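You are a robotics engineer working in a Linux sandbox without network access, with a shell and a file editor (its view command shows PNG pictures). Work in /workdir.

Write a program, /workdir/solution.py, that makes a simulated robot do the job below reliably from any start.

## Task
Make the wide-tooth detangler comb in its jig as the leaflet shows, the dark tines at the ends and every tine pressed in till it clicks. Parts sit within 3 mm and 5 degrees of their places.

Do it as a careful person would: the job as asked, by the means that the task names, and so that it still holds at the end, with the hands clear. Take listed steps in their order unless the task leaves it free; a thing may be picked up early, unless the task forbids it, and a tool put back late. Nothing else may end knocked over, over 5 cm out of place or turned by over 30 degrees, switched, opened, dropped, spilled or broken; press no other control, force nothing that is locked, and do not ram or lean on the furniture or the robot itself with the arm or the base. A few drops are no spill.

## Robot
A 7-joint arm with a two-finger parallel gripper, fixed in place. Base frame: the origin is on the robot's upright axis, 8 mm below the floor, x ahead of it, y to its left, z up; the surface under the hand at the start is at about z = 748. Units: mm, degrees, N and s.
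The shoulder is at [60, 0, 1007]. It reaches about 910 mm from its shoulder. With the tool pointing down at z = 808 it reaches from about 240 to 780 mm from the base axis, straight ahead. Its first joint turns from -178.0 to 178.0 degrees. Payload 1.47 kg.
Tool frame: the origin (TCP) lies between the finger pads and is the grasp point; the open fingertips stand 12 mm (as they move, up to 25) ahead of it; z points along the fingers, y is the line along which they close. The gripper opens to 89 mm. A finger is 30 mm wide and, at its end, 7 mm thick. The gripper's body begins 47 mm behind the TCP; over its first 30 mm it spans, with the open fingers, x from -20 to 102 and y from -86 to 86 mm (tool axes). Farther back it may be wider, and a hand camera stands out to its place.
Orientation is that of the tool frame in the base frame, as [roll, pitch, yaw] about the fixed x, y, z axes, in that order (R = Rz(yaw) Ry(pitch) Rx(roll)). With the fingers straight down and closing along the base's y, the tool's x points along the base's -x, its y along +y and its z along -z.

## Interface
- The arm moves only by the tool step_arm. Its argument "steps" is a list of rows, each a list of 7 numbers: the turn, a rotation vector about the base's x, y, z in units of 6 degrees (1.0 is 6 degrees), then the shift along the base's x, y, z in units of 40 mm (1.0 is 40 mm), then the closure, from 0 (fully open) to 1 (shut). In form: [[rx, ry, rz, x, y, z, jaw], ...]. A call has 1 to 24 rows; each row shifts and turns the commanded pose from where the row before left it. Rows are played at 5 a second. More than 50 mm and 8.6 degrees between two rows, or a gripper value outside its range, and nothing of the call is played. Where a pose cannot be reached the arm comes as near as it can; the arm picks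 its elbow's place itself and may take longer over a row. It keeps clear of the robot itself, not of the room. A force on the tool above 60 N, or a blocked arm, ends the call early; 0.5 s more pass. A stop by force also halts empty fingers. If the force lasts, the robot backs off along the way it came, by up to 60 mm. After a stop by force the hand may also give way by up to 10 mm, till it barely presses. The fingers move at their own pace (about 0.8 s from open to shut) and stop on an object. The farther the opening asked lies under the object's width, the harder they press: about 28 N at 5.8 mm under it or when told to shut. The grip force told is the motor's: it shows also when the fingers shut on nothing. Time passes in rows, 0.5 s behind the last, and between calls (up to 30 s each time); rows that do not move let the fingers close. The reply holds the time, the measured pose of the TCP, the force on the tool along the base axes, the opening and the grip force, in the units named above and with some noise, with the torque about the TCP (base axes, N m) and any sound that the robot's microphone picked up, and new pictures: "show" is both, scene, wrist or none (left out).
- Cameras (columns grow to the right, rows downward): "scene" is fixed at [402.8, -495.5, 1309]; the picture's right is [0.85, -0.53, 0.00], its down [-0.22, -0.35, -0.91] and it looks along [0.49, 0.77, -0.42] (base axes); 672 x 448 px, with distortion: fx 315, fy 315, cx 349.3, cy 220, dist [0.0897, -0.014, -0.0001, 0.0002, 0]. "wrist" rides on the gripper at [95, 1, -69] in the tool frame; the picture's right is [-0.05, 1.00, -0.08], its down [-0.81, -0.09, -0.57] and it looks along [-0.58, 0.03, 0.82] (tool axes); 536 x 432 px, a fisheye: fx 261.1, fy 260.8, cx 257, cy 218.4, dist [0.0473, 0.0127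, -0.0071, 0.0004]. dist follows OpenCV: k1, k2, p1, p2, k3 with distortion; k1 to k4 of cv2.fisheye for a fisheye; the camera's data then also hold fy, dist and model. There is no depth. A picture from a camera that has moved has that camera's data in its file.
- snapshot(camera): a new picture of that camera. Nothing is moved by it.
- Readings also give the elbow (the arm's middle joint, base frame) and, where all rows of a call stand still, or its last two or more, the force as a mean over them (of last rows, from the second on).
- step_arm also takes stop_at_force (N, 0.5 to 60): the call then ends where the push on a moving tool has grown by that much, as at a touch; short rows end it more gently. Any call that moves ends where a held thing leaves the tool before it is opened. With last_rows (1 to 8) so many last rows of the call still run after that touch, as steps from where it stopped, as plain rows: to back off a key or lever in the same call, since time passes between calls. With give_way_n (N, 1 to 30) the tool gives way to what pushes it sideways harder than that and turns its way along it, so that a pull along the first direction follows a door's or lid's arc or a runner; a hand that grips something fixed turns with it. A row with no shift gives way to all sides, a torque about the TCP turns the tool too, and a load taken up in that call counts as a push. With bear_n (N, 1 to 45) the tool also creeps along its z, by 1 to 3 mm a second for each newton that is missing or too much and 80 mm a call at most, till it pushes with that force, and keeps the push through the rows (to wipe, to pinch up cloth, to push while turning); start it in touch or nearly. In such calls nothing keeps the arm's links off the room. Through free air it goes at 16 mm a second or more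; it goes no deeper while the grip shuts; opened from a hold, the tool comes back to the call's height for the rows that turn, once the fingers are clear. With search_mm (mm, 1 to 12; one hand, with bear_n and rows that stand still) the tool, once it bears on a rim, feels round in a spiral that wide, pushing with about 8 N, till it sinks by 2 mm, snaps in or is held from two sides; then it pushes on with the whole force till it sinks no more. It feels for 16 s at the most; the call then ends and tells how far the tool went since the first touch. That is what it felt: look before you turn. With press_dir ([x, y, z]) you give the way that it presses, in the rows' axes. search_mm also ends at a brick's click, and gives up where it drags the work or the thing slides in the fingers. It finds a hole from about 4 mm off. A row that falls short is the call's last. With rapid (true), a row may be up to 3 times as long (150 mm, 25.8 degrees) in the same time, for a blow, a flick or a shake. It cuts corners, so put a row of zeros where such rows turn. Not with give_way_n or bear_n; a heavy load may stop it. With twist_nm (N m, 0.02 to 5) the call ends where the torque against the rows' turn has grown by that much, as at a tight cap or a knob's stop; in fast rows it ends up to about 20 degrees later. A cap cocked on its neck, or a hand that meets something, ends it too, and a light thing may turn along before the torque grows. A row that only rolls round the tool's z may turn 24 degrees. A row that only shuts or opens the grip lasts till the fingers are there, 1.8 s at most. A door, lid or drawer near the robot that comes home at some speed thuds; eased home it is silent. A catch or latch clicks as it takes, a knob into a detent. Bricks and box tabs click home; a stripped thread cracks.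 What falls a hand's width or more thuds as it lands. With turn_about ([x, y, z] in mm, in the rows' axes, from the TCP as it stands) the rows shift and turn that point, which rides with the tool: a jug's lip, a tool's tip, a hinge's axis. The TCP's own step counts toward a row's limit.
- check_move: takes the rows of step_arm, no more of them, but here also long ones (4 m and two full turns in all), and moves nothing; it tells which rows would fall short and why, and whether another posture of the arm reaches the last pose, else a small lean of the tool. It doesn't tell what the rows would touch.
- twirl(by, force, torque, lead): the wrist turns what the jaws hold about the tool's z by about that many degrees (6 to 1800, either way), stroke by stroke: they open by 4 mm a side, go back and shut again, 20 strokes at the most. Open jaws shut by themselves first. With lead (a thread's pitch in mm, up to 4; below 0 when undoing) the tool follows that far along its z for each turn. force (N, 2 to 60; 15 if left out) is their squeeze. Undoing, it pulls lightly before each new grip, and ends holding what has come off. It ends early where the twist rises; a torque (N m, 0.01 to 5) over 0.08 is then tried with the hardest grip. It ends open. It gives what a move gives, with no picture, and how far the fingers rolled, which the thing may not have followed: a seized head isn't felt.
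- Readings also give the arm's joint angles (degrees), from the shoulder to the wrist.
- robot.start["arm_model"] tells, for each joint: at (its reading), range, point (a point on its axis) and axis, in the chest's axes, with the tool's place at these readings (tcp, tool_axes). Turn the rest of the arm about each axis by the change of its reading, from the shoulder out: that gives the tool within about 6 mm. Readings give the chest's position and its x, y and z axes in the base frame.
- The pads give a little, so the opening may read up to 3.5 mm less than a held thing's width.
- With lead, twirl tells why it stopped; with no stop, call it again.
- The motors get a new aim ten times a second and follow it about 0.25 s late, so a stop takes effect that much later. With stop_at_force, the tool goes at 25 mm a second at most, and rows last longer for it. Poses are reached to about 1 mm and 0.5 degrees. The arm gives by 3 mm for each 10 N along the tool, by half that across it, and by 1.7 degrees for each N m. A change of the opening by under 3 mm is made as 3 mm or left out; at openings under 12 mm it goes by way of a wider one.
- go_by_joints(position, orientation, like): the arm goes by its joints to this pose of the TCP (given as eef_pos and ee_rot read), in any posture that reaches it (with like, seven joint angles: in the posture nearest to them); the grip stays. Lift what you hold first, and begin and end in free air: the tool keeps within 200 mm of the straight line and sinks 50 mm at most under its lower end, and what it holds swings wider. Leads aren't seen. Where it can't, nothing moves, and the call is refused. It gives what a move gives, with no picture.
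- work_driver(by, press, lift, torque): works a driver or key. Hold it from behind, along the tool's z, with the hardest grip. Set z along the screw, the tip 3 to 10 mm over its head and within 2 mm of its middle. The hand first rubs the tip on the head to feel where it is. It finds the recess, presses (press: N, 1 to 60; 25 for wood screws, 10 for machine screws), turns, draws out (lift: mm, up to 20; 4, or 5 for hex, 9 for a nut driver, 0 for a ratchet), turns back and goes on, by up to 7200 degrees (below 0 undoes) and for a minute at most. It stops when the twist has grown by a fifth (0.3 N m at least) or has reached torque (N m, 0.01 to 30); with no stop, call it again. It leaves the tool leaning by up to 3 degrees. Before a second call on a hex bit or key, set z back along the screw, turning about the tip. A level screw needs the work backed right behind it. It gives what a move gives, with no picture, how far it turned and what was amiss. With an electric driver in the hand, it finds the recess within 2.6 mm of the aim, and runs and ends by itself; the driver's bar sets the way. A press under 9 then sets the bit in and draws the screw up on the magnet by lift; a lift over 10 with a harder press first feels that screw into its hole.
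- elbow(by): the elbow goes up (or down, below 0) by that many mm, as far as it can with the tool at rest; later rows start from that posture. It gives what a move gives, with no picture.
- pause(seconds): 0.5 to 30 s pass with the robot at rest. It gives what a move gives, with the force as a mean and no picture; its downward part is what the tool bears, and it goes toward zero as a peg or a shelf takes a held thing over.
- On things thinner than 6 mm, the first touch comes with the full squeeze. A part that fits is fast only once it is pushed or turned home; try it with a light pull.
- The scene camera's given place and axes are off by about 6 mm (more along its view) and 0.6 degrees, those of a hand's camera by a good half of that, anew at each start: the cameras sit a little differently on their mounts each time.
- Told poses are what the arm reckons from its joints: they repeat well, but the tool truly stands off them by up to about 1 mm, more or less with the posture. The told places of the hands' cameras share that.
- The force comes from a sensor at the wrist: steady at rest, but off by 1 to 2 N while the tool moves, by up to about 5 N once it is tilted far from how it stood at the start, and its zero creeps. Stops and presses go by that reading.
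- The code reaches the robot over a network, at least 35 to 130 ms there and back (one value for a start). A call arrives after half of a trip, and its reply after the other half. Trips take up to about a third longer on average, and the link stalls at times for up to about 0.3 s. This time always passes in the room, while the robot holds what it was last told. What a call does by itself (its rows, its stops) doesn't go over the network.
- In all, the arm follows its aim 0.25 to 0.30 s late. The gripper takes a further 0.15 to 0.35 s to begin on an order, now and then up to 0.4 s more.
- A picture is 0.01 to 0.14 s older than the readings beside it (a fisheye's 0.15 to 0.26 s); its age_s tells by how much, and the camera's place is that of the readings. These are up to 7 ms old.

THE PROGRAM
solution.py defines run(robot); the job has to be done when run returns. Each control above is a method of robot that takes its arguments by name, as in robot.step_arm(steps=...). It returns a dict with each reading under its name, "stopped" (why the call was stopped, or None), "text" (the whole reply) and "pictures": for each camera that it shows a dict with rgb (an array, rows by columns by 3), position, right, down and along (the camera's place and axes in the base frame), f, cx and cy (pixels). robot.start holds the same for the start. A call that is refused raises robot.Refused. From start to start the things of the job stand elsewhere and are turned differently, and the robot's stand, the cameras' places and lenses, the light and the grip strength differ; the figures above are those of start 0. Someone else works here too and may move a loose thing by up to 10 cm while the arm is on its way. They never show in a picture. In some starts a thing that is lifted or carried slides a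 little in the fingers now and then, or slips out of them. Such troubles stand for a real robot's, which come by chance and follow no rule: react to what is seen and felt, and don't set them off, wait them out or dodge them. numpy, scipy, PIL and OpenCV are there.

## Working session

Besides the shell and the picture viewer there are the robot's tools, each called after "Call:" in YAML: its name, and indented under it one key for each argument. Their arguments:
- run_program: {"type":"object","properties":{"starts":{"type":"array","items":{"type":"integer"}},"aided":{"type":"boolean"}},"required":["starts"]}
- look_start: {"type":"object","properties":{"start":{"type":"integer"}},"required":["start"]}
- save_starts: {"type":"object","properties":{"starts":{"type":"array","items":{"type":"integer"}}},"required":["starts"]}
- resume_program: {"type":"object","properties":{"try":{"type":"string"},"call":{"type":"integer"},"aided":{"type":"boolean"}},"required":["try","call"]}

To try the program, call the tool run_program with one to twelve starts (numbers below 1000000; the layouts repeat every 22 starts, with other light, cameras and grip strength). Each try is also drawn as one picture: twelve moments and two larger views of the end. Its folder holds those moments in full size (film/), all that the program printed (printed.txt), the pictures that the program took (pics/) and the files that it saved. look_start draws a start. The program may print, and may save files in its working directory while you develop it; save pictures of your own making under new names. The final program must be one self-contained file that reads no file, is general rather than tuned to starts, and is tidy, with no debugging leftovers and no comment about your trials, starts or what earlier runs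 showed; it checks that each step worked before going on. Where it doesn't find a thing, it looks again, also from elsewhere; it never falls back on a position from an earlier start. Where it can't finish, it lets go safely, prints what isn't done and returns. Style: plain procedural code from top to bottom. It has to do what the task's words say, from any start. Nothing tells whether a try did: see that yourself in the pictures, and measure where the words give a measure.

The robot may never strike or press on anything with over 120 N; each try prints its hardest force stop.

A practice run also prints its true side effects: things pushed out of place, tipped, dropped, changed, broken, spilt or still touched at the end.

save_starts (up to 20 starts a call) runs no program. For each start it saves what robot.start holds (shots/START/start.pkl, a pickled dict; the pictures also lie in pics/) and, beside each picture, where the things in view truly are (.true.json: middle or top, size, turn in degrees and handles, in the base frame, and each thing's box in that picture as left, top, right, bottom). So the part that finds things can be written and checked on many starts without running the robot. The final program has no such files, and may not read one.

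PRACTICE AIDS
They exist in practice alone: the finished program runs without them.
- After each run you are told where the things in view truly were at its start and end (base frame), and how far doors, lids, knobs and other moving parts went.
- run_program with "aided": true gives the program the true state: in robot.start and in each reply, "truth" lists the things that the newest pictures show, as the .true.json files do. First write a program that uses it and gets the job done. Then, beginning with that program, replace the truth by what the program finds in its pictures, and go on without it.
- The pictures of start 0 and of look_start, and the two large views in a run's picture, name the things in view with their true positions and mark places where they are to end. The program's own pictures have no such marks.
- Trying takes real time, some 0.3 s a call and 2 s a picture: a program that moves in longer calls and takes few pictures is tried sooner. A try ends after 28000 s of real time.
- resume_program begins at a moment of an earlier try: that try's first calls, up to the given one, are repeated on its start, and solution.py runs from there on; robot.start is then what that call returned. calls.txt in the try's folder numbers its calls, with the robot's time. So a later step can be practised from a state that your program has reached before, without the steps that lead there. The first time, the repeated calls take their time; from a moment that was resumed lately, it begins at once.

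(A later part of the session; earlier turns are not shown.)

```bash
cd /workdir && ls runs | tail -5 && grep -E "TRY|wiggled|truth" runs/027_start20/log.txt | cut -c1-220 | head -60; cat dev/x_seat.py; wc -l src/*.py
```

```text
026_start19
026_start20
026_start21
026_start8
027_start20
[9] TRY (0, 0, 0) (array([0.48, 0.28, 1.94]), array([ 0.29, -0.77,  0.1 ]), 162.9)
[10]    truth ('true', array([0.53, 0.47, 1.28]), 0, -96.0) (array([0.58, 0.26, 1.94]), array([ 0.25, -0.69,  0.25]), 163.9)
[19] TRY (1.8, 0, 0) (array([ 2.26, -0.27,  8.57]), array([ 0.23, -0.28,  0.2 ]), 172.8)
[20]    wiggled 2.2 (array([0.64, 0.39, 1.65]), array([-1.93,  0.19,  1.9 ]), 178.0)
[21]    truth ('true', array([0.53, 0.47, 1.28]), 0, -96.0) (array([0.64, 0.39, 1.65]), array([-2.01,  0.37,  1.82]), 179.0)
[30] TRY (-1.8, 0, 0) (array([-1.46, -0.27,  8.1 ]), array([ 0.56, -0.54,  0.3 ]), 188.1)
[31]    wiggled 2.2 (array([-0.09,  0.48,  0.97]), array([2.36, 1.37, 2.5 ]), 193.2)
[32]    truth ('true', array([-0.47,  0.35,  1.28]), 0, -96.0) (array([-0.09,  0.48,  0.97]), array([2.37, 1.38, 2.53]), 194.2)
[41] TRY (0, 1.3, 0) (array([0.76, 0.7 , 1.07]), array([-0.03, -0.61,  0.7 ]), 204.3)
[42]    truth ('true', array([-0.47,  0.35,  1.28]), 0, -96.0) (array([0.74, 0.78, 1.07]), array([ 0.31, -0.82,  0.18]), 205.3)
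[51] TRY (1, -1.3, 0) (array([ 1.04, -1.79,  8.44]), array([ 0.28, -0.67,  0.5 ]), 214.2)
[52]    wiggled 2.2 (array([0.91, 0.24, 0.86]), array([-0.82,  3.73,  2.3 ]), 219.4)
[53]    truth ('true', array([-0.47,  0.36,  1.28]), 1, -96.0) (array([1.01, 0.25, 0.86]), array([-1.16,  3.97,  2.76]), 220.4)
[62] TRY (-1, 1, 0.6) (array([-0.84,  0.53,  7.51]), array([ 0.31, -0.97, -0.3 ]), 229.6)
[63]    wiggled 2.2 (array([0.12, 0.68, 0.92]), array([ 1.9, -1.7,  2. ]), 234.8)
[64]    truth ('true', array([-0.46,  0.36,  1.28]), 0, -96.0) (array([0.12, 0.68, 0.92]), array([ 2.18, -1.85,  2.03]), 235.8)
[73] TRY (1.5, 1.5, -0.6) (array([1.62, 1.2 , 0.18]), array([-0.08, -1.12,  0.9 ]), 246.1)
[74]    truth ('true', array([0.53, 0.46, 1.28]), 0, -96.0) (array([1.65, 1.18, 0.71]), array([ 0.51, -1.77,  0.67]), 247.1)
[83] TRY (-3, 0, 0) (array([-3.42, -0.11,  7.29]), array([ 0.53, -0.24,  0.4 ]), 256.2)
[84]    wiggled 2.2 (array([-1.42,  0.76,  2.91]), array([2.78, 1.21, 3.  ]), 261.4)
[85]    wiggled 3.6 (array([-1.67,  0.73,  2.98]), array([2.31, 0.96, 0.9 ]), 266.6)
[86]    truth ('true', array([-3.45,  0.03,  4.28]), 2, -96.0) (array([-1.79,  0.71,  3.09]), array([2.3 , 1.4 , 1.33]), 267.6)
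[95] TRY (3, 0, 0) (array([2.33, 0.29, 6.83]), array([ 0.17, -0.59,  0.5 ]), 276.8)
[96]    wiggled 2.2 (array([2.21, 0.64, 0.03]), array([-2.43,  0.13,  2.2 ]), 282.0)
[97]    truth ('true', array([0.53, 0.46, 1.28]), 0, -96.0) (array([2.21, 0.64, 0.03]), array([-2.38,  0.15,  2.11]), 283.0)
[106] TRY (0, 0, 1.2) (array([ 0.38, -0.93,  7.2 ]), array([ 0.45, -0.45,  0.9 ]), 292.1)
[107]    wiggled 2.2 (array([ 0.41, -0.55,  7.07]), array([ 0.1, -1.8,  2. ]), 297.3)
[108]    wiggled 3.6 (array([-0.77, -0.27,  7.03]), array([-1.34, -2.46,  0.9 ]), 302.5)
[109]    truth ('true', array([-2.36, -0.81,  8.28]), 1, -95.0) (array([-0.54, -0.32,  7.02]), array([-1.03, -2.25,  0.67]), 303.4)
def experiment(job):
    job.spine=None
    tcp,tool=spine_pose(job,job.seat,0,0)
    held=held_spine(job,job.seat,tcp,tool,tool)
    for off in ((0,0,0),(1.8,0,0),(-1.8,0,0),(0,1.3,0),(1,-1.3,0),(-1,1,0.6),(1.5,1.5,-0.6),(-3,0,0),(3,0,0),(0,0,1.2)):
        held=measure_held_spine(job,held)
        target=job.seat[:3]+frame_of(job.seat)@[off[0],off[1],0]; tool=turn(UP*off[2])@held.tool
        carry(job,target+14*UP-tool@held.middle,tool,held.load)
        lower_onto(job,held.middle,target+11*UP,tool)
        move(job,job.tcp-20*UP,pace=1.5,stop_at_force=4)
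        st=lambda:((job.tcp+job.tool@held.middle-job.seat[:3])@frame_of(job.seat),job.force@frame_of(job.seat),job.reply['time'])
        note("TRY",off,st())
        for radius in (2.2,3.6):
            if st()[0][2]<2.2: break
            pts=[radius*min(1,k/3,(23-k)/3)*unit(36*k) for k in range(24)]
            play(job,[(np.zeros(3),d) for d in np.diff(pts,axis=0)],bear_n=4)
            note("   wiggled",radius,st())
        rest(job,show="wrist"); note("   truth",dev_true(job,job.seat[:3]-9.2*job.size*UP,"spine"),st())
        move(job,job.tcp+16*UP,pace=4)
   66 src/00_head.py
   17 src/05_dev.py
  127 src/10_camera.py
   41 src/20_find.py
  112 src/22_marks.py
  127 src/24_parts.py
   23 src/26_held.py
  144 src/27_loose.py
  252 src/40_motion.py
  149 src/50_plan.py
   56 src/60_survey.py
  173 src/70_spine.py
   90 src/75_strays.py
  142 src/80_tines.py
   35 src/90_run.py
 1554 total
```

```bash
cd /workdir && cat src/00_head.py src/05_dev.py src/40_motion.py src/50_plan.py
```

```text
"""Assembles the wide-tooth detangler comb: the spine into its jig, then eight tines from tip to handle."""
from itertools import chain, product
from types import SimpleNamespace

import cv2
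import numpy as np
from scipy.optimize import least_squares, minimize
from scipy.spatial.transform import Rotation

UP = np.array([0.0, 0.0, 1.0])

# The robot (mm, degrees).
SHOULDER = np.array([60.0, 0.0, 1007.0])
WRIST_BACK, WRIST_SIDE = 247.0, 76.0    # the wrist's centre from the TCP: along the tool, and across it
ARM_SPAN = 638.0                        # shoulder to wrist, a little short of full stretch
FINGERTIP = 24.6                        # ahead of the TCP when the jaws are nearly shut
FULL_GAP = 89.0
CAMERA = np.array([90.0, 0.0, -66.0])   # roughly, in the tool frame
VIEW_RAY = np.array([-0.375, 0.0, 0.927])
VIEW_LIMIT = 56.0
ZOOM = 3                                # outlines are drawn this much finer than pixels
TABLE_GUESS = 742.0
LOOKOUT_HEIGHT = 1090.0                 # over the leaflets and all that stands about

# The fixture and the parts at size 1; the true size is measured. "Along" points from the middle
# of the jig to its TINES end, "front" to the side with the lettering; heights are over the table.
JIG_SCREW = np.array([117.7, 17.27, 6.6])
RACK_ALONG, RACK_SCREW, RACK_SCREW_HEIGHT = 200.0, 82.2, 14.55
SCREW_RADIUS = 3.3
JIG_FLOOR = 6.7
RACK_TOP = 14.35
RACK_BLOCK = np.array([15, 90, RACK_TOP])
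RACK_SLOTS = (-60.0, -20.0, 20.0, 60.0)
HOLES = 88.0 - 14.34 * np.arange(8)     # along the spine from its middle, in the leaflet's order
HOLE_KINDS = ["dark"] + ["light"] * 6 + ["dark"]
HOLE_RADIUS = 3.4
SPINE_LENGTH, SPINE_WIDTH, SPINE_HEIGHT = 201.0, 15.2, 20.1
TINE_LENGTH = {"light": 57.4, "dark": 61.3}
TINE_WIDTH = {"light": 8.7, "dark": 10.3}
PEG_LENGTH, PEG_RADIUS = 8.6, 2.3
LEAFLET_WIDTH, LEAFLET_LEAN = 410.0, 35.0

# Blocks on the jig's middle line: middle along it, half length, half width, top.
JIG_BLOCKS = np.array([[0, 124, 24, JIG_FLOOR], [41.5, 55.5, 15, 11.2], [-72, 21, 13, 11.2],
                       [106.5, 4.5, 13, 15.2], [-106.5, 4.5, 13, 15.2]])
SPINE_BLOCKS = np.array([[38, 62.5, 7.6, 26.8], [-62, 38.5, 5, 28.5]])
FALLEN_SPINE = (((-24, 100), (-10, 10), (-7.5, 7.5)), ((-100, -24), (-9, 9), (-4, 4)))   # its block and its handle

# A tine is held near the fingers' far edge, so that they pass the tine before it.
TINE_GRIP = np.array([-8.5, 0.0, FINGERTIP])
TINE_FREE = 18.0                        # how much of it stands out below the fingertips
FLAT_TILT = -52.0                       # as flat as the hand can lie over the table
TOUCH = 1.8                             # N
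PROBES = ((0, 0), (-2.5, 0), (1.3, 2.2), (1.3, -2.2), (-1.8, -2.6), (-1.8, 2.6), (3.2, 0), (-5, 0))
SPINE_GRIP = 8.0                        # along the spine from its middle, near its centre of mass
SEAT_LEEWAY = (2.4, 1.6, 3.2)           # how far off its place a seated spine may seem: along, across, in height


class Trouble(Exception):
    """The job can't go on."""


class Mishap(Exception):
    """A step didn't work, say a part slipped out or wasn't there; it takes a new look and another go."""


import pickle  # dev
np.set_printoptions(precision=2, suppress=True, linewidth=220, legacy="1.25")  # dev
DEV = SimpleNamespace(log=None, pics=0, calls=-1)  # dev
def note(*a):  # dev
    DEV.log = DEV.log or open("log.txt", "w")  # dev
    print("[%d]" % DEV.calls, *[round(float(x), 2) if isinstance(x, (float, np.floating)) else x for x in a], file=DEV.log, flush=True)  # dev
def dev_reply(job, r):  # dev
    DEV.calls += 1  # dev
    odd = [l for l in r["text"].split("\n") if not l.startswith(("time", "eef_pos", "ee_rot", "force", "torque", "finger_", "joint", "elbow", "chest", "mean force", "heard: snap", "stops so far")) and "as much as was asked" not in l]  # dev
    if odd: note("ODD", r["time"], odd, r["joint angles"], r["finger_gap"])  # dev
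def dev_pic(job):  # dev
    p = picture_of(job.reply, "wrist", job.mount); p["truth"] = job.reply.get("truth")  # dev
    pickle.dump((p, {k: v for k, v in vars(job).items() if k not in ("robot", "reply")}), open("p%03d.pkl" % DEV.calls, "wb"))  # dev
def dev_true(job, point, name="tine"):  # dev
    T = [t for t in job.reply.get("truth") or [] if name in t["name"]]  # dev
    t = min(T, key=lambda t: np.linalg.norm(t["centre"] - point), default=None)  # dev
    return t and ("true", (t["centre"] - point) @ turn(UP * heading_of(job.tool)), t["tilt"], t["yaw"])  # dev
# ---------------------------------------------------------------- moving the arm

def tool_axes(heading, tilt=0.0, lean=0.0):
    """Tool pointing down with its camera looking toward the heading.

    Tilt swings the fingertips forward (the camera sinks), lean swings them to the left.
    """
    return turn(UP * heading) @ turn([lean, 0, 0]) @ turn([0, -tilt, 0]) @ np.diag([-1.0, 1.0, -1.0])


def heading_of(tool):
    return angle_of(tool[:, 1]) - 90.0


def azimuth_of(point):
    return angle_of(point - SHOULDER)


def stretch(tcp, tool):
    """Distance from the shoulder to the wrist that a pose asks for."""
    offset = (SHOULDER - tcp) @ tool
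    return np.hypot(offset[2] + WRIST_BACK, np.hypot(offset[0], offset[1]) - WRIST_SIDE)


def within_reach(tcp, tool, span=ARM_SPAN):
    """The point, drawn toward the robot on its level as far as the arm needs."""
    for _ in range(200):
        if stretch(tcp, tool) <= span:
            break
        tcp = tcp - 2.0 * unit(azimuth_of(tcp))
    return tcp


def play(job, rows, **options):
    """Plays rows of (turn in degrees, shift in mm) at the present jaw setting."""
    steps = [[*map(float, np.asarray(spin) / 6), *map(float, np.asarray(shift) / 40), job.jaw] for spin, shift in rows]
    for first in range(0, len(steps), 24):
        take_reading(job, job.robot.step_arm(steps=steps[first:first + 24], **options))
        if job.reply["stopped"] or "stopped in row" in job.reply["text"] or "out of reach" in job.reply["text"]:
            return False
    return True


def take_reading(job, reply):
    job.reply = reply
    job.tcp, job.tool = pose_of(reply)
    job.force = np.array(reply.get("mean force", reply["force"]))
    job.sounds += str(reply.get("heard", ""))
    dev_reply(job, reply)  # dev
    if job.holding:
        job.last_seen = job.tcp
        if reply["finger_gap"] < 0.45 * job.holding or "left the tool" in reply["text"]:
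            job.holding = 0.0
            raise Mishap("the part slipped out of the fingers")


def rest(job, rows=2, **options):
    play(job, [(np.zeros(3), np.zeros(3))] * rows, **options)


def set_gap(job, gap):
    job.jaw, job.holding = float(np.clip(1 - gap / FULL_GAP, 0, 1)), 0.0
    rest(job)


def grip_part(job, width, widest=None):
    """Shuts the fingers and makes sure that they hold something of this width, or from that up to the widest."""
    gap = job.reply["finger_gap"]
    set_gap(job, 0)
    note("gap", job.reply["finger_gap"], width, job.force, job.reply["finger_force"])  # dev
    job.last_seen = job.tcp
    if not 0.85 * width < job.reply["finger_gap"] < 1.12 * (widest or width):
        set_gap(job, gap)
        raise Mishap("the fingers didn't get the part")
    job.holding = job.reply["finger_gap"]


def path_poses(job, start, tcp, tool, pace):
    """The way to a pose: a straight line kept within reach, the wrist rolling the way that it has room for."""
    heading = heading_of(job.tool)
    roll = job.reply["joint angles"][6] + wrap(azimuth_of(tcp) - azimuth_of(start))
    swing = wrap(heading_of(tool) - heading)
    if abs(swing) > 15:
        swing = roll - wrap(roll - swing)
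    upright = turn(-UP * heading) @ job.tool
    tipping = rotvec_of(turn(-UP * (heading + swing)) @ tool @ upright.T)
    count = int(max(np.linalg.norm(tcp - start) / pace, np.hypot(np.linalg.norm(tipping), swing) / 7.5)) + 1
    inmost = min(330.0, *(np.linalg.norm((end - SHOULDER)[:2]) for end in (start, tcp)))
    span = max(ARM_SPAN, stretch(start, job.tool), stretch(tcp, tool)) + 1
    poses = [(start, job.tool)]
    for share in np.arange(1, count + 1) / count:
        axes = turn(UP * (heading + swing * share)) @ turn(tipping * share) @ upright
        point = start + (tcp - start) * share
        point = point + unit(azimuth_of(point)) * max(0.0, inmost - np.linalg.norm((point - SHOULDER)[:2]))
        poses.append((within_reach(point, axes, span), axes))
    return poses


def move(job, tcp, tool=None, pace=35.0, **options):
    """Moves to a pose at pace mm a row; False if the move ended early."""
    poses = path_poses(job, job.tcp, tcp, job.tool if tool is None else tool, pace)
    return play(job, [(rotvec_of(b[1] @ a[1].T), b[0] - a[0]) for a, b in zip(poses, poses[1:])], **options)


def approach(job, tcp, tool):
    """Brings the open fingers down to a grip from above, ready to stop at a touch."""
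    if not move(job, tcp + 10 * UP, tool, pace=5, stop_at_force=6):
        job.last_seen = tcp
        raise Mishap("something was in the fingers' way")


def lower_onto(job, point, target, tool):
    """Brings a point that rides with the tool down to a target, correcting on the way for the play in the joints."""
    move(job, target + 10 * UP - tool @ point, tool, pace=15)
    for height in (6.0, 3.5, 1.5, 0.0):
        error = target + height * UP - job.tcp - job.tool @ point
        play(job, [(0.5 * rotvec_of(tool @ job.tool.T), error * [0.6, 0.6, 1.0])])


def press(job, point, target, deepest, hardest, yielding=False):
    """Presses a point that rides with the tool down on a target in small steps, then eases off.

    It stops at a click, so many mm below the target, or at the force that hardest gives for the way made since
    the touch. Sideways it yields, or else keeps to the target and wiggles once the force is high.
    Returns the depth of the touch and that way.
    """
    rest(job)
    unloaded, aim, touch = job.force, job.tcp.copy(), None
    inward = -unit(azimuth_of(job.tcp))
    job.sounds = ""
    for count in range(45):
        push, off = job.force - unloaded, target - job.tcp - job.tool @ point
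        note("   press", -off @ turn(UP * job.fixture[3]), push @ turn(UP * job.fixture[3]), job.reply["finger_gap"], job.sounds)  # dev
        if touch is None and push[2] > TOUCH:
            touch = off[2]
        way = 0.0 if touch is None else off[2] - touch
        if "snap" in job.sounds or off[2] > deepest or push[2] > hardest(way):
            break
        if touch is None:
            step = off * [0.5, 0.5, 0] - 1.5 * UP
        else:
            # The arm gives under load, and outward as it does; the aim leads it by as much.
            wiggle = 0.0 if yielding else np.clip((push[2] - 23) / 2, 0, 3)
            sideways = 0.2 * push if yielding else 0.8 * (off + wiggle * unit(45 * count))
            step = (0.25 * inward - UP) * (0.7 if wiggle else 2.0)
            step[:2] += np.clip(sideways[:2], -0.8 - wiggle / 2, 0.8 + wiggle / 2)
        aim = aim + step if play(job, [(np.zeros(3), step)]) else job.tcp
    play(job, [(np.zeros(3), (job.tcp - aim) / 2)] * 2)
    note("   eased", job.force - unloaded, touch, way)  # dev
    return touch, way


def put_down(job):
    """Lowers the held part until it touches, and lets go."""
    move(job, job.tcp - 30 * UP, pace=1.5, stop_at_force=3)
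    set_gap(job, job.holding + 8)
    move(job, job.tcp + 15 * UP, pace=5)


def travel_height(job):
    """Height of the TCP at which a held tine passes over the comb."""
    return job.fixture[2] + 80 * job.size + 66


def rise(job, height=None):
    height = travel_height(job) if height is None else height
    if job.tcp[2] < height - 1.5:
        move(job, within_reach(np.array([*job.tcp[:2], height]), job.tool), pace=20)


def travel(job, tcp, tool, height=None, pace=35.0):
    """Goes up to a safe height, across and down to a pose."""
    height = travel_height(job) if height is None else height
    rise(job, height)
    over = within_reach(np.array([*tcp[:2], max(height, tcp[2])]), tool)
    if not move(job, over, tool, pace) and not move(job, over, tool, pace):
        straighten_posture(job)
        if not move(job, over, tool, pace):
            raise Trouble("the arm can't get to " + str(np.round(over)))
    if np.linalg.norm(over - tcp) > 3:
        move(job, tcp, tool, pace=20)


def clear_height(job, tcp, tool, load=None):
    """The least height from a pose's own up at which the hand, and a load of points in its frame, can go there."""
    hand = hand_points(job.reply["finger_gap"])
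    for height in tcp[2] + np.arange(0.0, 200.0, 8.0):
        start = within_reach(np.array([*job.tcp[:2], max(height, job.tcp[2])]), job.tool)
        poses = path_poses(job, start, within_reach(np.array([*tcp[:2], height]), tool), tool, 12.0)
        if all(room(job, point + hand @ axes.T) > 7 and (load is None or room(job, point + load @ axes.T) > 3.5)
               for point, axes in poses):
            break
    return height


def carry(job, tcp, tool, load):
    """Takes a held part to a pose gently and low over the table, where a slip does it least harm."""
    height = clear_height(job, tcp, tool, load)
    note("carry", ((tcp - job.fixture[:3]) @ turn(UP * job.fixture[3])).round(), round(height - tcp[2]))  # dev
    travel(job, tcp, tool, height, pace=20.0)


def look(job):
    rest(job, show="wrist")
    dev_pic(job)  # dev
    return picture_of(job.reply, "wrist", job.mount)


def view_pose(target, heading, tilt, distance):
    """A pose from which the hand camera has the target in the free part of its picture."""
    tool = tool_axes(heading, tilt)
    return within_reach(target - tool @ (CAMERA + distance * VIEW_RAY), tool, ARM_SPAN - 8), tool


def look_at(job, target, heading, tilt, distance):
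    travel(job, *view_pose(target, heading, tilt, distance))
    return look(job)


def look_clear(job, target, heading, tilt, distance):
    """Like look_at, but from as much higher as keeps the hand off the leaflet."""
    tcp, tool = view_pose(target, heading, tilt, distance)
    tcp = tcp + unit(azimuth_of(tcp)) * max(0.0, 250 - np.linalg.norm((tcp - SHOULDER)[:2]))
    tcp[2] = max(tcp[2], travel_height(job))
    tcp[2] = clear_height(job, tcp, tool)
    travel(job, within_reach(tcp, tool), tool, tcp[2])
    return look(job)


def straighten_posture(job):
    """Brings the elbow over the line from the shoulder to the hand, where the joints have most room."""
    rise(job, LOOKOUT_HEIGHT)
    azimuth = azimuth_of(job.tcp)
    tool = tool_axes(azimuth + 90)
    position, orientation = within_reach(job.tcp, tool), Rotation.from_matrix(tool).as_euler("xyz", degrees=True)
    try:
        take_reading(job, job.robot.go_by_joints(position=position.tolist(), orientation=orientation.tolist(),
                                                 like=[float(azimuth), 0, 0, 100, 0, 80, 90]))
    except job.robot.Refused as refusal:
        print("keeping the arm's posture:", refusal)


def clear_hand(job, gap=FULL_GAP):
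    """Lifts the empty hand off the work, opens it, and raises the elbow again if it has sunk to one side."""
    rise(job)
    set_gap(job, gap)
    if abs(job.reply["joint angles"][2]) > 45:
        note("STRAIGHTEN", job.reply["joint angles"])  # dev
        straighten_posture(job)
        note("   to", job.reply["joint angles"])  # dev


# ---------------------------------------------------------------- choosing grips

def hand_points(gap):
    """Points that fill the hand and the wrist, in the tool frame."""
    half, tip = gap / 2, fingertip(gap)
    finger = np.vstack([box_points((-15, 15), (half - 3, half + 7), (tip - 28, tip), 5),
                        box_points((-17, 17), (half, half + 19), (tip - 50, tip - 28), 10)])
    return np.vstack([finger, finger * [1, -1, 1],
                      box_points((-17, 17), (-half - 44, half + 44), (-47, tip - 60), 13),
                      box_points((-38, 38), (-54, 54), (-90, -47), 20),
                      box_points((40, 110), (-24, 24), (-60, -47), 14),
                      box_points((-75, -38), (-30, 30), (-130, -75), 30),
                      box_points((-55, 55), (-55, 55), (-300, -130), 60)])


def jig_coordinates(job, points):
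    return (points - job.fixture[:3]) @ turn(UP * job.fixture[3])


def room(job, points, spared=None, table=True):
    """How near in mm the points come to anything, except a thing standing at the spared point; below 0 within it."""
    local = jig_coordinates(job, points)
    along, half_along, half_front, top = job.blocks.T
    blocks = np.maximum(np.maximum(abs(local[:, :1] - along) - half_along, abs(local[:, 1:2]) - half_front),
                        local[:, 2:] - top)
    edge, angle = job.leaflet
    leaflet = np.maximum((points - edge) @ axis_of([0, 0, 0, angle + 90, LEAFLET_LEAN]),
                         abs((points - edge) @ unit(angle)) - 0.62 * LEAFLET_WIDTH)
    tops = np.vstack([job.standing, *[tine.foot + UP * TINE_LENGTH[tine.kind] * job.size
                                      for tine in job.racked + job.fitted]])
    if spared is not None:
        tops = tops[np.linalg.norm((tops - spared)[:, :2], axis=1) > 8]
    low = points[local[:, 2] < 125]
    offsets = low[:, None] - tops[np.linalg.norm(tops - points[local[:, 2].argmin()], axis=1) < 240]
    offsets[..., 2] = np.maximum(offsets[..., 2], 0)
    posts = np.linalg.norm(offsets, axis=-1).min(initial=40) - 5
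    return min(blocks.min(), leaflet.min(), posts, local[:, 2].min() if table else np.inf)


def room_for_hand(job, tcp, tool, gap, **options):
    return room(job, tcp + hand_points(gap) @ tool.T, **options)


def wrist_room(tcp, tool):
    """How many degrees of roll a pose leaves the wrist."""
    return abs(angle_of((SHOULDER - tcp) @ tool))


def awkwardness(job, tcp, tool, gap, spared):
    """Cost of a grip for the wrist's roll and for coming near other things."""
    return (2 * max(0.0, 25 - wrist_room(tcp, tool))
            + 4 * max(0.0, 12 - room_for_hand(job, tcp + 6 * UP, tool, gap, spared=spared)))


def standing_grip(job, tine):
    """The most upright grip of a standing tine that the arm reaches with room to lift; None if there is none."""
    grips = []
    for heading in job.fixture[3] + np.arange(-180.0, 180.0, 10.0):
        for tilt in np.arange(0.0, 30.0, 2.0):
            tool = tool_axes(heading, tilt)
            tcp = tine.foot + UP * (TINE_FREE + 0.3 * tilt) - tool @ TINE_GRIP
            if stretch(tcp + 40 * UP, tool) <= ARM_SPAN:
                cost = tilt + 0.12 * abs(heading - job.fixture[3]) + awkwardness(job, tcp, tool, 22, tine.foot)
                grips.append(SimpleNamespace(cost=cost, tcp=tcp, tool=tool, tilt=tilt))
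                break
    return min(grips, key=lambda grip: grip.cost, default=None)


def flat_grip(job, tine):
    """The grip of a tine lying on the table from which the hand can stand it up; its ease is below 0 if it won't do."""
    tool, width = tool_axes(angle_of(tine.axis), FLAT_TILT), TINE_WIDTH[tine.kind] * job.size
    corner = np.array([*(tine.foot + 29 * job.size * tine.axis)[:2], job.fixture[2] + 0.8])
    tcp = corner - tool @ [-15, 0, FINGERTIP]
    span, bend = stretch(tcp, tool), np.linalg.norm(((SHOULDER - tcp) @ tool)[:2])
    wrist = jig_coordinates(job, tcp - WRIST_BACK * tool[:, 2])
    ease = min((ARM_SPAN - 10 - span) / 3, (span - 370) / 3, (bend - 280) / 4, wrist_room(tcp, tool) - 35,
               wrist[1] + 40, 320 - abs(wrist[0]), 15 - 150 * abs(tine.axis[2]),
               10 * (job.fixture[2] + 8 - (tine.foot + 25 * tine.axis)[2]))
    if ease > 0:
        ease = min(ease, room_for_hand(job, tcp, tool, width + 12, table=False) - 6)
    return SimpleNamespace(ease=ease, tcp=tcp, tool=tool, gap=width + 12, width=width)


def loose_grip(job, tine):
    """The best grip from above, by its sides or its ends, of a tine that lies or leans anywhere; None if there is none.

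    Grips much like one that has failed there count as worse.
    """
    length, width = TINE_LENGTH[tine.kind] * job.size, TINE_WIDTH[tine.kind] * job.size
    ways = [(about, station * job.size, width, width + slack, cost) for about in (0, 180)
            for station, extra in ((14, 2), (22, 0), (31, 1)) for slack, cost in ((12, extra), (5, extra + 8))]
    if abs(tine.axis[2]) < 0.2:
        ways += [(about, length / 2, length, length + 12, 14) for about in (90, 270)]
    grips = []
    for (about, station, across, gap, cost), tilt, shift in product(ways, (0, 12, -12, 24, -24), (0, 8, -8, 12.5, -12.5)):
        tool = tool_axes(angle_of(tine.axis) + about, tilt)
        tcp = tine.foot + station * tine.axis - tool @ [shift, 0, fingertip(gap)]
        if tilt * shift < 0 or stretch(tcp + 30 * UP, tool) > ARM_SPAN + 6:
            continue
        hand = tcp + hand_points(gap) @ tool.T
        for depth in (6.0, 3.3, 2.0):
            beside = room(job, hand + (3 - depth) * UP)
            if beside > 0.5:
                spot = tcp - depth * UP
                failures = sum(np.linalg.norm(spot - place) < 6 and abs(tool[:, 1] @ side) > 0.9 for place, side in job.tried)
                total = (cost + 0.15 * abs(tilt) + 0.3 * abs(shift) + 30 / depth + 8 * max(0.0, 3.8 - beside)
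                         + 2 * max(0.0, 25 - wrist_room(tcp, tool)) + 12 * failures)
                grips.append(SimpleNamespace(cost=total, tcp=spot, tool=tool, gap=gap, width=across))
                grips[-1].what = about, station, round(gap), tilt, shift, depth, round(beside, 1)  # dev
    return min(grips, key=lambda grip: grip.cost, default=None)


def laying_pose(job, held):
    """Where to lay the held tine down in front of the jig so that it can be gripped flat."""
    tilt = min(np.arange(FLAT_TILT, 21.0, 2.0), key=lambda t: abs(tool_axes(0, t)[2] @ held.axis) + abs(t) / 500)
    middle = held.foot + held.axis * TINE_LENGTH[held.kind] * job.size / 2
    poses = []
    for along, front, angle in product((-60, 0, 60), (75, 110), range(0, 360, 10)):
        place = at(job.fixture, along, front, 4.5)
        tool = tool_axes(angle - angle_of(tool_axes(0, tilt) @ held.axis), tilt)
        tcp = place - tool @ middle
        ease = flat_grip(job, tine_at([*place, angle, 0], job.size, held.kind)).ease
        poses.append((min(ease, wrist_room(tcp, tool) - 25) - np.linalg.norm(tcp - job.tcp) / 100, tcp, tool))
    return max(poses, key=lambda pose: pose[0])[1:]


def spine_pose(job, spine, about, tilt, lean=0.0):
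    """The pose that grips a spine; about is 0 with the camera over the handle, 180 with it over the holes."""
    tool = frame_of(spine) @ tool_axes(about, tilt, lean)
    depth = SPINE_HEIGHT * job.size - 8.5 - 0.25 * abs(tilt) - 0.2 * abs(lean)
    return spine[:3] + SPINE_GRIP * axis_of(spine) - depth * UP - FINGERTIP * tool[:, 2], tool


def spine_grip(job, spine, goal):
    """The handiest grip (about, tilt, lean) that serves both where the spine lies and at its goal."""
    grips = []
    for about in (0, 180):
        for tilt in np.arange(-20.0, 21.0, 4.0):
            for lean in np.arange(-16.0, 17.0, 4.0):
                poses = spine_pose(job, spine, about, tilt, lean), spine_pose(job, goal, about, tilt)
                if all(stretch(tcp + 40 * UP, tool) <= ARM_SPAN for tcp, tool in poses):
                    cost = abs(tilt) + 2 * abs(lean) + sum(awkwardness(job, *pose, 32, spine[:3]) for pose in poses)
                    grips.append((cost + about / 60, about, tilt, lean))
    if not grips:
        raise Trouble("the spine is out of reach")
    note("spine grip", min(grips))  # dev
    return min(grips)[1:]
```

```bash
cd /workdir && cat src/60_survey.py src/70_spine.py src/75_strays.py
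```

```text
# ---------------------------------------------------------------- the jig and the racks

def find_fixture(job):
    """Finds the fixture, looking from elsewhere if need be; returns it with the picture that shows its screws."""
    pics = [picture_of(job.reply, camera, job.mount) for camera in ("scene", "wrist")]
    rise(job, LOOKOUT_HEIGHT)
    if abs(job.reply["joint angles"][2]) > 20:
        straighten_posture(job)
    for lookout in (None, 15, -25, -65, 50):
        if lookout is not None:
            point = np.array([*(SHOULDER + 400 * unit(lookout))[:2], LOOKOUT_HEIGHT])
            travel(job, point, tool_axes(lookout + 80, -10), LOOKOUT_HEIGHT)
            rest(job, show="both")
            pics = [picture_of(job.reply, camera, job.mount) for camera in ("wrist", "scene")]
        for middle, angle in (guess for pic in pics for guess in guess_fixture(pic, job.mount)):
            angle = azimuth_of(middle) + (angle - azimuth_of(middle)) % 180
            for swing, distance in ((0, 380), (50, 340)):
                travel(job, *view_pose(middle + 30 * unit(angle + 90), angle + swing, -12, distance), LOOKOUT_HEIGHT)
                close_up = look(job)
                fixture = match_screws(close_up, job.mount, middle, angle)
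                if fixture is not None:
                    return fixture, close_up
    raise Trouble("the jig wasn't found")


def survey(job):
    """Measures the fixture and the camera's mounting from all sides, and sees which tine stands where."""
    fixture, pic = find_fixture(job)
    pics = [pic]
    job.mount, job.fixture, errors = fit_fixture(pics, job.mount, fixture)
    job.size = job.fixture[4]
    azimuth = azimuth_of(job.fixture[:3])
    for swing, tilt, along, distance in ((40, -15, 0, 280), (45, 15, 150, 260), (100, 0, 150, 240), (160, -10, 0, 260),
                                         (280, -10, 60, 250), (220, 15, -130, 280), (100, 0, -190, 250)):
        pics.append(look_at(job, at(job.fixture, along, 0, 0), azimuth + swing, tilt, distance))
        job.mount, job.fixture, errors = fit_fixture(pics, job.mount, job.fixture)
    note("survey", job.mount, job.fixture, len(errors), np.median(errors))  # dev
    if len(errors) < 16 or np.median(errors) > 0.8:
        raise Trouble("the jig couldn't be measured")
    job.fixture = facing_lettering(pics, job.mount, job.fixture)
    job.size = job.fixture[4]
    job.seat = np.array([*at(job.fixture, 0, 0, (JIG_FLOOR + SPINE_HEIGHT) * job.size), job.fixture[3], 0.0])
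    feet = np.array([at(job.fixture, end * RACK_ALONG, slot * job.size, (RACK_TOP - PEG_LENGTH) * job.size)
                     for end in (1, -1) for slot in RACK_SLOTS])
    tines = [SimpleNamespace(foot=foot, axis=UP, kind=tine_kind(pics, job.mount, job.size, foot)) for foot in feet]
    job.racked = [tine for tine in tines if tine.kind]
    note("racked", [t.kind for t in tines])  # dev
    standing = standing_things(pics, job.mount, job.fixture)
    job.standing = standing[np.linalg.norm((standing[:, None] - feet)[..., :2], axis=-1).min(1) > 18]
    job.slots, job.last_seen = feet, job.seat[:3]
    racks = [[end * RACK_ALONG, *RACK_BLOCK * job.size] for end in (1, -1)]
    job.blocks = np.vstack([JIG_BLOCKS * job.size, racks])
    job.leaflet = leaflet_edge(pics, job.mount, job.fixture)
    return pics


# ---------------------------------------------------------------- the spine

def spine_in(job, pic):
    """The spine as this picture shows it with its holes up, or None."""
    for middle, angle in guess_spines(pic, job.mount, job.fixture):
        top = on_level(pic, job.mount, middle, job.fixture[2] + SPINE_HEIGHT * job.size)
        spine = match_holes(pic, job.mount, job.size, top, angle)
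        if spine is not None:
            spine = follow_spine(pic, job.mount, job.size, spine, np.array([5, 5, 3, 5, 0.2]))
        if spine is not None and spine[2] > top[2] - 6:
            return spine
    return None


def find_spine(job, pics):
    """Looks closely wherever the pictures hint at the spine, then round about; also tells if its holes are up."""
    tried, lookouts = [], ((0, 120), (-250, 120), (250, 120), (0, 280), (0, -60))
    wider = (look_clear(job, at(job.fixture, along, front, 0), job.fixture[3], -12, 400) for along, front in lookouts)
    for pic in chain(pics, wider):
        for middle, angle in guess_spines(pic, job.mount, job.fixture):
            visits = sum(np.linalg.norm(middle - earlier) < 50 for earlier in tried)
            if visits > 2 or jig_coordinates(job, middle)[1] < -170:
                continue
            tried.append(middle)
            heading = azimuth_of(middle) + 20 + (angle - azimuth_of(middle) - 20 + 60 * visits) % 180
            spine = spine_in(job, look_clear(job, middle, heading, -8, 270))
            if spine is not None:
                return spine, True
            spine = fit_fallen_spine(job, [stray_warmth(job, view) for view in look_round(job, middle)], middle, angle)
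            if spine is not None:
                upright = spine_in(job, look_clear(job, spine[:3], heading, -16, 230))
                return (spine, False) if upright is None else (upright, True)
    raise Trouble("the spine wasn't found")


def held_spine(job, spine, tcp, tool, final_tool):
    """A spine in the frame of a hand at this pose, with the hand's axes that lay it in its goal."""
    return SimpleNamespace(middle=(spine[:3] - tcp) @ tool, axis=axis_of(spine) @ tool,
                           load=(spine_points(spine, job.size) - tcp) @ tool, tool=final_tool)


def take_spine(job, spine, holes_up, goal):
    """Grips the spine in a way that also suits the goal; returns how it is held."""
    about, tilt, lean = spine_grip(job, spine, goal)
    tcp, tool = spine_pose(job, spine, about, tilt, lean)
    clear_hand(job, 50)
    travel(job, within_reach(tcp + 70 * UP, tool), tool)
    if holes_up:
        raised = max(0.0, spine[2] - job.fixture[2] - SPINE_HEIGHT * job.size - 2)
        spine = follow_spine(look(job), job.mount, job.size, spine, np.array([2, 2, 0.3, 2, 0.06]) + raised / 4)
        if spine is None:
            raise Mishap("it has moved")
        note("over spine", spine, dev_true(job, spine[:3], "spine"))  # dev
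    set_gap(job, 32 if holes_up else 38)
    tcp, tool = spine_pose(job, spine, about, tilt, lean)
    tcp = tcp + UP * next((lift for lift in range(6) if room_for_hand(job, tcp + lift * UP, tool, 38) > 1), 6)
    move(job, tcp + 25 * UP, tool, pace=15)
    if not move(job, tcp, tool, pace=5, stop_at_force=6) and job.tcp[2] > tcp[2] + 4:
        raise Mishap("something was in the fingers' way")
    grip_part(job, SPINE_WIDTH * job.size, (SPINE_WIDTH if holes_up else SPINE_HEIGHT + 3) * job.size)
    tcp, tool = spine_pose(job, goal, about, tilt)
    return held_spine(job, goal, tcp, tool, tool)


def measure_held_spine(job, held):
    """How the spine is truly held, by its holes; puts it down again if it sits badly."""
    pic, axis = look(job), job.tool @ held.axis
    expected = np.array([*(job.tcp + job.tool @ held.middle), angle_of(axis), np.degrees(np.arcsin(axis[2]))])
    spine = follow_spine(pic, job.mount, job.size, expected, np.array([2, 2, 1, 0.5, 0.7]))
    if spine is None or np.linalg.norm(spine[:3] - expected[:3]) > 20:
        put_down(job)
        raise Mishap("it sat badly in the fingers")
    note("held spine", (spine - expected)[:3] @ turn(UP * spine[3]), (spine - expected)[3:], spine[4], dev_true(job, spine[:3] - 9.2 * job.size * UP, "spine"))  # dev
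    skew = np.cross(held.tool @ (axis_of(spine) @ job.tool), axis_of(job.seat))
    return held_spine(job, spine, job.tcp, job.tool, turn(np.degrees(skew)) @ held.tool)


def bring_spine(job, held):
    """Carries the held spine to the side of the jig; a big turn is made over the free table in front of it."""
    along, front, _ = jig_coordinates(job, job.tcp)
    swing = wrap(heading_of(job.tool) - heading_of(held.tool))
    unturned = turn(UP * swing) @ held.tool
    stops = [(along, max(front, 185), unturned)] if abs(along) > 170 else []
    if stops or abs(swing) > 20:
        stops += [(0, 150, unturned), (0, 150, held.tool)]
    stops.append((0, 50 if stops or front > -20 else -50, held.tool))
    move(job, job.tcp + 5 * UP, pace=2.5)
    for along, front, tool in stops:
        place = at(job.fixture, along, front, SPINE_HEIGHT * job.size + 6)
        carry(job, within_reach(place - tool @ held.middle, tool), tool, held.load)


def seat_spine(job, held):
    """Lowers the held spine between the rails and the end stops, feeling for where it fits, and lets go."""
    carry(job, job.seat[:3] + 14 * UP - held.tool @ held.middle, held.tool, held.load)
    shifts, tries = (0, 0.6, -0.6, 1.2, -1.2, 1.8, -1.8), [0, 0]
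    while max(tries) < len(shifts):
        target = job.seat[:3] + turn(UP * job.seat[3]) @ [shifts[tries[0]], shifts[tries[1]], 0]
        lower_onto(job, held.middle, target + 11 * UP, held.tool)
        move(job, job.tcp - 20 * UP, pace=1.5, stop_at_force=5)
        proud = (job.tcp + job.tool @ held.middle - target)[2]
        note("spine down", proud, job.force, tries)  # dev
        if proud < SEAT_LEEWAY[2]:
            set_gap(job, 32)
            return
        on_end_stop = proud > 6.5
        tries[0 if on_end_stop else 1] += 1
    bring_spine(job, held)
    put_down(job)
    raise Mishap("it didn't sink into the jig")


def roll_spine(job, spine):
    """Gives a spine whose holes aren't up a quarter turn about its length, on the free table and always the same way.

    The hand can lean only half that far, so it lets go while moving on, and the spine tips over.
    """
    azimuth = azimuth_of(at(job.fixture, 0, 130, 0))
    way = unit(azimuth + 100)
    for front in range(110, 190, 10):
        goal = np.array([*at(job.fixture, -20, front, SPINE_HEIGHT * job.size), azimuth + 190, 0.0])
        points = spine_points(goal, job.size)
        if room(job, np.vstack([points, points + 110 * way]), table=False) > 15:
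            break
    if abs(wrap(spine[3] - goal[3])) > 90:
        spine = end_for_end(spine)
    held = take_spine(job, spine, False, goal)
    move(job, job.tcp + 8 * UP, pace=2.5)
    carry(job, goal[:3] + 10 * UP - held.tool @ held.middle, held.tool, held.load)
    edge = held.middle + (way * job.holding / 2 - UP * SPINE_HEIGHT * job.size) @ held.tool
    tool, place = turn(45 * unit(goal[3])) @ held.tool, np.array([*goal[:2], job.fixture[2]])
    move(job, place + 10 * UP - tool @ edge, tool, pace=5)
    press(job, edge, place, 4.0, lambda _: TOUCH)
    note("rolling", job.reply["joint angles"], job.reply["elbow"])  # dev
    job.jaw, job.holding = 1 - (job.holding + 4) / FULL_GAP, 0.0
    play(job, [(np.zeros(3), 19 * way)] * 5)


def is_seated(job, spine):
    """Whether the spine, seen from several sides, lies level in its place in the jig."""
    if np.linalg.norm(spine[:3] - job.seat[:3]) > 9:
        return False
    pics = look_round(job, hole_places(spine, job.size).mean(0))
    off = fit_spine(pics, job.mount, job.size, spine, np.array([3, 3, 3, 2, 2]), within=4.0)[0] - job.seat
    note("spine off", off[:3] @ frame_of(job.seat), wrap(off[3:]))  # dev
    return np.all(abs(off[:3] @ frame_of(job.seat)) < SEAT_LEEWAY) and np.all(abs(wrap(off[3:])) < 1.1)


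def place_spine(job, pics):
    """Gets the spine into the jig, going by a new look after each step until it is seen to sit there."""
    for _ in range(16):
        spine, holes_up = find_spine(job, pics)
        job.standing = job.standing[np.any(abs((job.standing - spine[:3]) @ frame_of(spine))[:, :2] > [130, 45], axis=1)]
        if holes_up and is_seated(job, spine):
            job.spine = job.seat
            job.blocks = np.vstack([job.blocks, SPINE_BLOCKS * job.size])
            note("RESULT spine")  # dev
            return
        try:
            if holes_up:
                held = measure_held_spine(job, take_spine(job, spine, True, job.seat))
                bring_spine(job, held)
                seat_spine(job, measure_held_spine(job, held))
            else:
                roll_spine(job, spine)
        except Mishap as mishap:
            print("spine:", mishap)
            note("MISHAP", mishap, jig_coordinates(job, job.tcp).round())  # dev
        clear_hand(job)
        pics = [look(job)]
    raise Trouble("the spine wouldn't go into the jig")


# ---------------------------------------------------------------- tines that have gone astray

def look_round(job, spot):
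    """Pictures of a place on the table from three sides."""
    return [look_clear(job, spot, azimuth_of(spot) + swing, tilt, 250) for swing, tilt in ((35, 12), (115, 4), (205, 8))]


def find_stray(job, kind, sockets):
    """Looks for a tine of this kind, first where one was last known to be, then all over the table; None if in vain."""
    lookouts = [at(job.fixture, along, front, 0) for front in (110, -40) for along in (0, 230, -230)]
    lookouts.sort(key=lambda spot: np.linalg.norm(spot - job.last_seen))
    hint, visited = np.array([*job.last_seen[:2], job.fixture[2]]), []
    for number, lookout in enumerate([hint] + lookouts):
        wide = look_clear(job, lookout, azimuth_of(lookout) + (70 if number else 35), 0, 330)
        spots = [spot for spot, _ in warm_patches(job, stray_warmth(job, wide))]
        spots += [foot for foot in sockets if np.linalg.norm((foot - lookout)[:2]) < 25]
        crowded = [room(job, spot[None] + 45 * UP) < 0 for spot in spots]
        for k in np.argsort([np.linalg.norm(spot - hint) + 300 * near for spot, near in zip(spots, crowded)]):
            if sum(np.linalg.norm(spots[k] - spot) < 40 for spot in visited) <= min(number, 1):
                visited.append(spots[k])
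                tine = stray_at(job, spots[k], kind, sockets)
                if tine is not None:
                    return tine
    return None


def stray_at(job, spot, kind, sockets):
    """The tine of this kind that close pictures show about a spot, or None."""
    note("stray?", ((spot - job.fixture[:3]) @ turn(UP * job.fixture[3])).round())  # dev
    pics = look_round(job, spot)
    maps = [stray_warmth(job, pic) for pic in pics]
    for first in range(len(maps)):
        for point, level in warm_patches(job, maps[first]):
            if np.linalg.norm(point - spot) < 70:
                tine = fit_tine(job, maps[first:] + maps[:first], point, level, kind, sockets)
                if tine is not None and tine_kind(pics, job.mount, job.size, tine.foot, tine.axis) == kind:
                    return tine
    return None


def held_as(job, tine, tilt=None):
    """A tine just gripped, in the tool frame; tilt is the tool's tilt that stands it upright."""
    return SimpleNamespace(kind=tine.kind, foot=(tine.foot - job.tcp) @ job.tool, axis=tine.axis @ job.tool, tilt=tilt)


def reach_down(job, grip):
    """Sets the open fingers round a lying tine, as deep as the grip asks or the ground allows."""
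    clear_hand(job, grip.gap)
    travel(job, grip.tcp + 35 * UP, grip.tool, clear_height(job, grip.tcp + 100 * UP, grip.tool))
    approach(job, grip.tcp, grip.tool)
    lower_onto(job, np.zeros(3), grip.tcp + 8 * UP, grip.tool)
    touch, _ = press(job, np.zeros(3), grip.tcp, 3.5, lambda way: TOUCH)
    if touch is not None and touch < -3:
        raise Mishap("the fingers met something beside the tine")


def take_flat_tine(job, tine, grip):
    """Grips a lying tine with the hand leaning over its tip; returns how it is held."""
    reach_down(job, grip)
    ground = (job.tcp + job.tool @ [-15, 0, FINGERTIP])[2]
    note("ground", ground - job.fixture[2])  # dev
    grip_part(job, grip.width)
    heading = heading_of(job.tool)
    foot = job.tcp + unit(heading) * ((tine.foot - job.tcp) @ unit(heading))
    foot[2] = ground + grip.width / 2
    held = held_as(job, SimpleNamespace(kind=tine.kind, foot=foot, axis=unit(heading)), FLAT_TILT + 90)
    held.foot[1] = 0
    return held


def move_loose_tine(job, tine):
    """Takes a tine from an awkward place or posture and lays it down where it is easy to grip."""
    grip = loose_grip(job, tine)
    if grip is None:
        raise Mishap("there is no room to grip the stray tine")
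    note("loose grip", grip.cost, grip.what)  # dev
    job.tried.append((grip.tcp, grip.tool[:, 1]))
    reach_down(job, grip)
    move(job, job.tcp + UP * (fingertip(grip.width) - fingertip(grip.gap)))
    grip_part(job, grip.width)
    lay_down(job, held_as(job, tine))


def lay_down(job, held):
    tcp, tool = laying_pose(job, held)
    move(job, job.tcp + 12 * UP, pace=5)
    carry(job, tcp + 14 * UP, tool, tine_points(held, job.size, 10))
    put_down(job)
```

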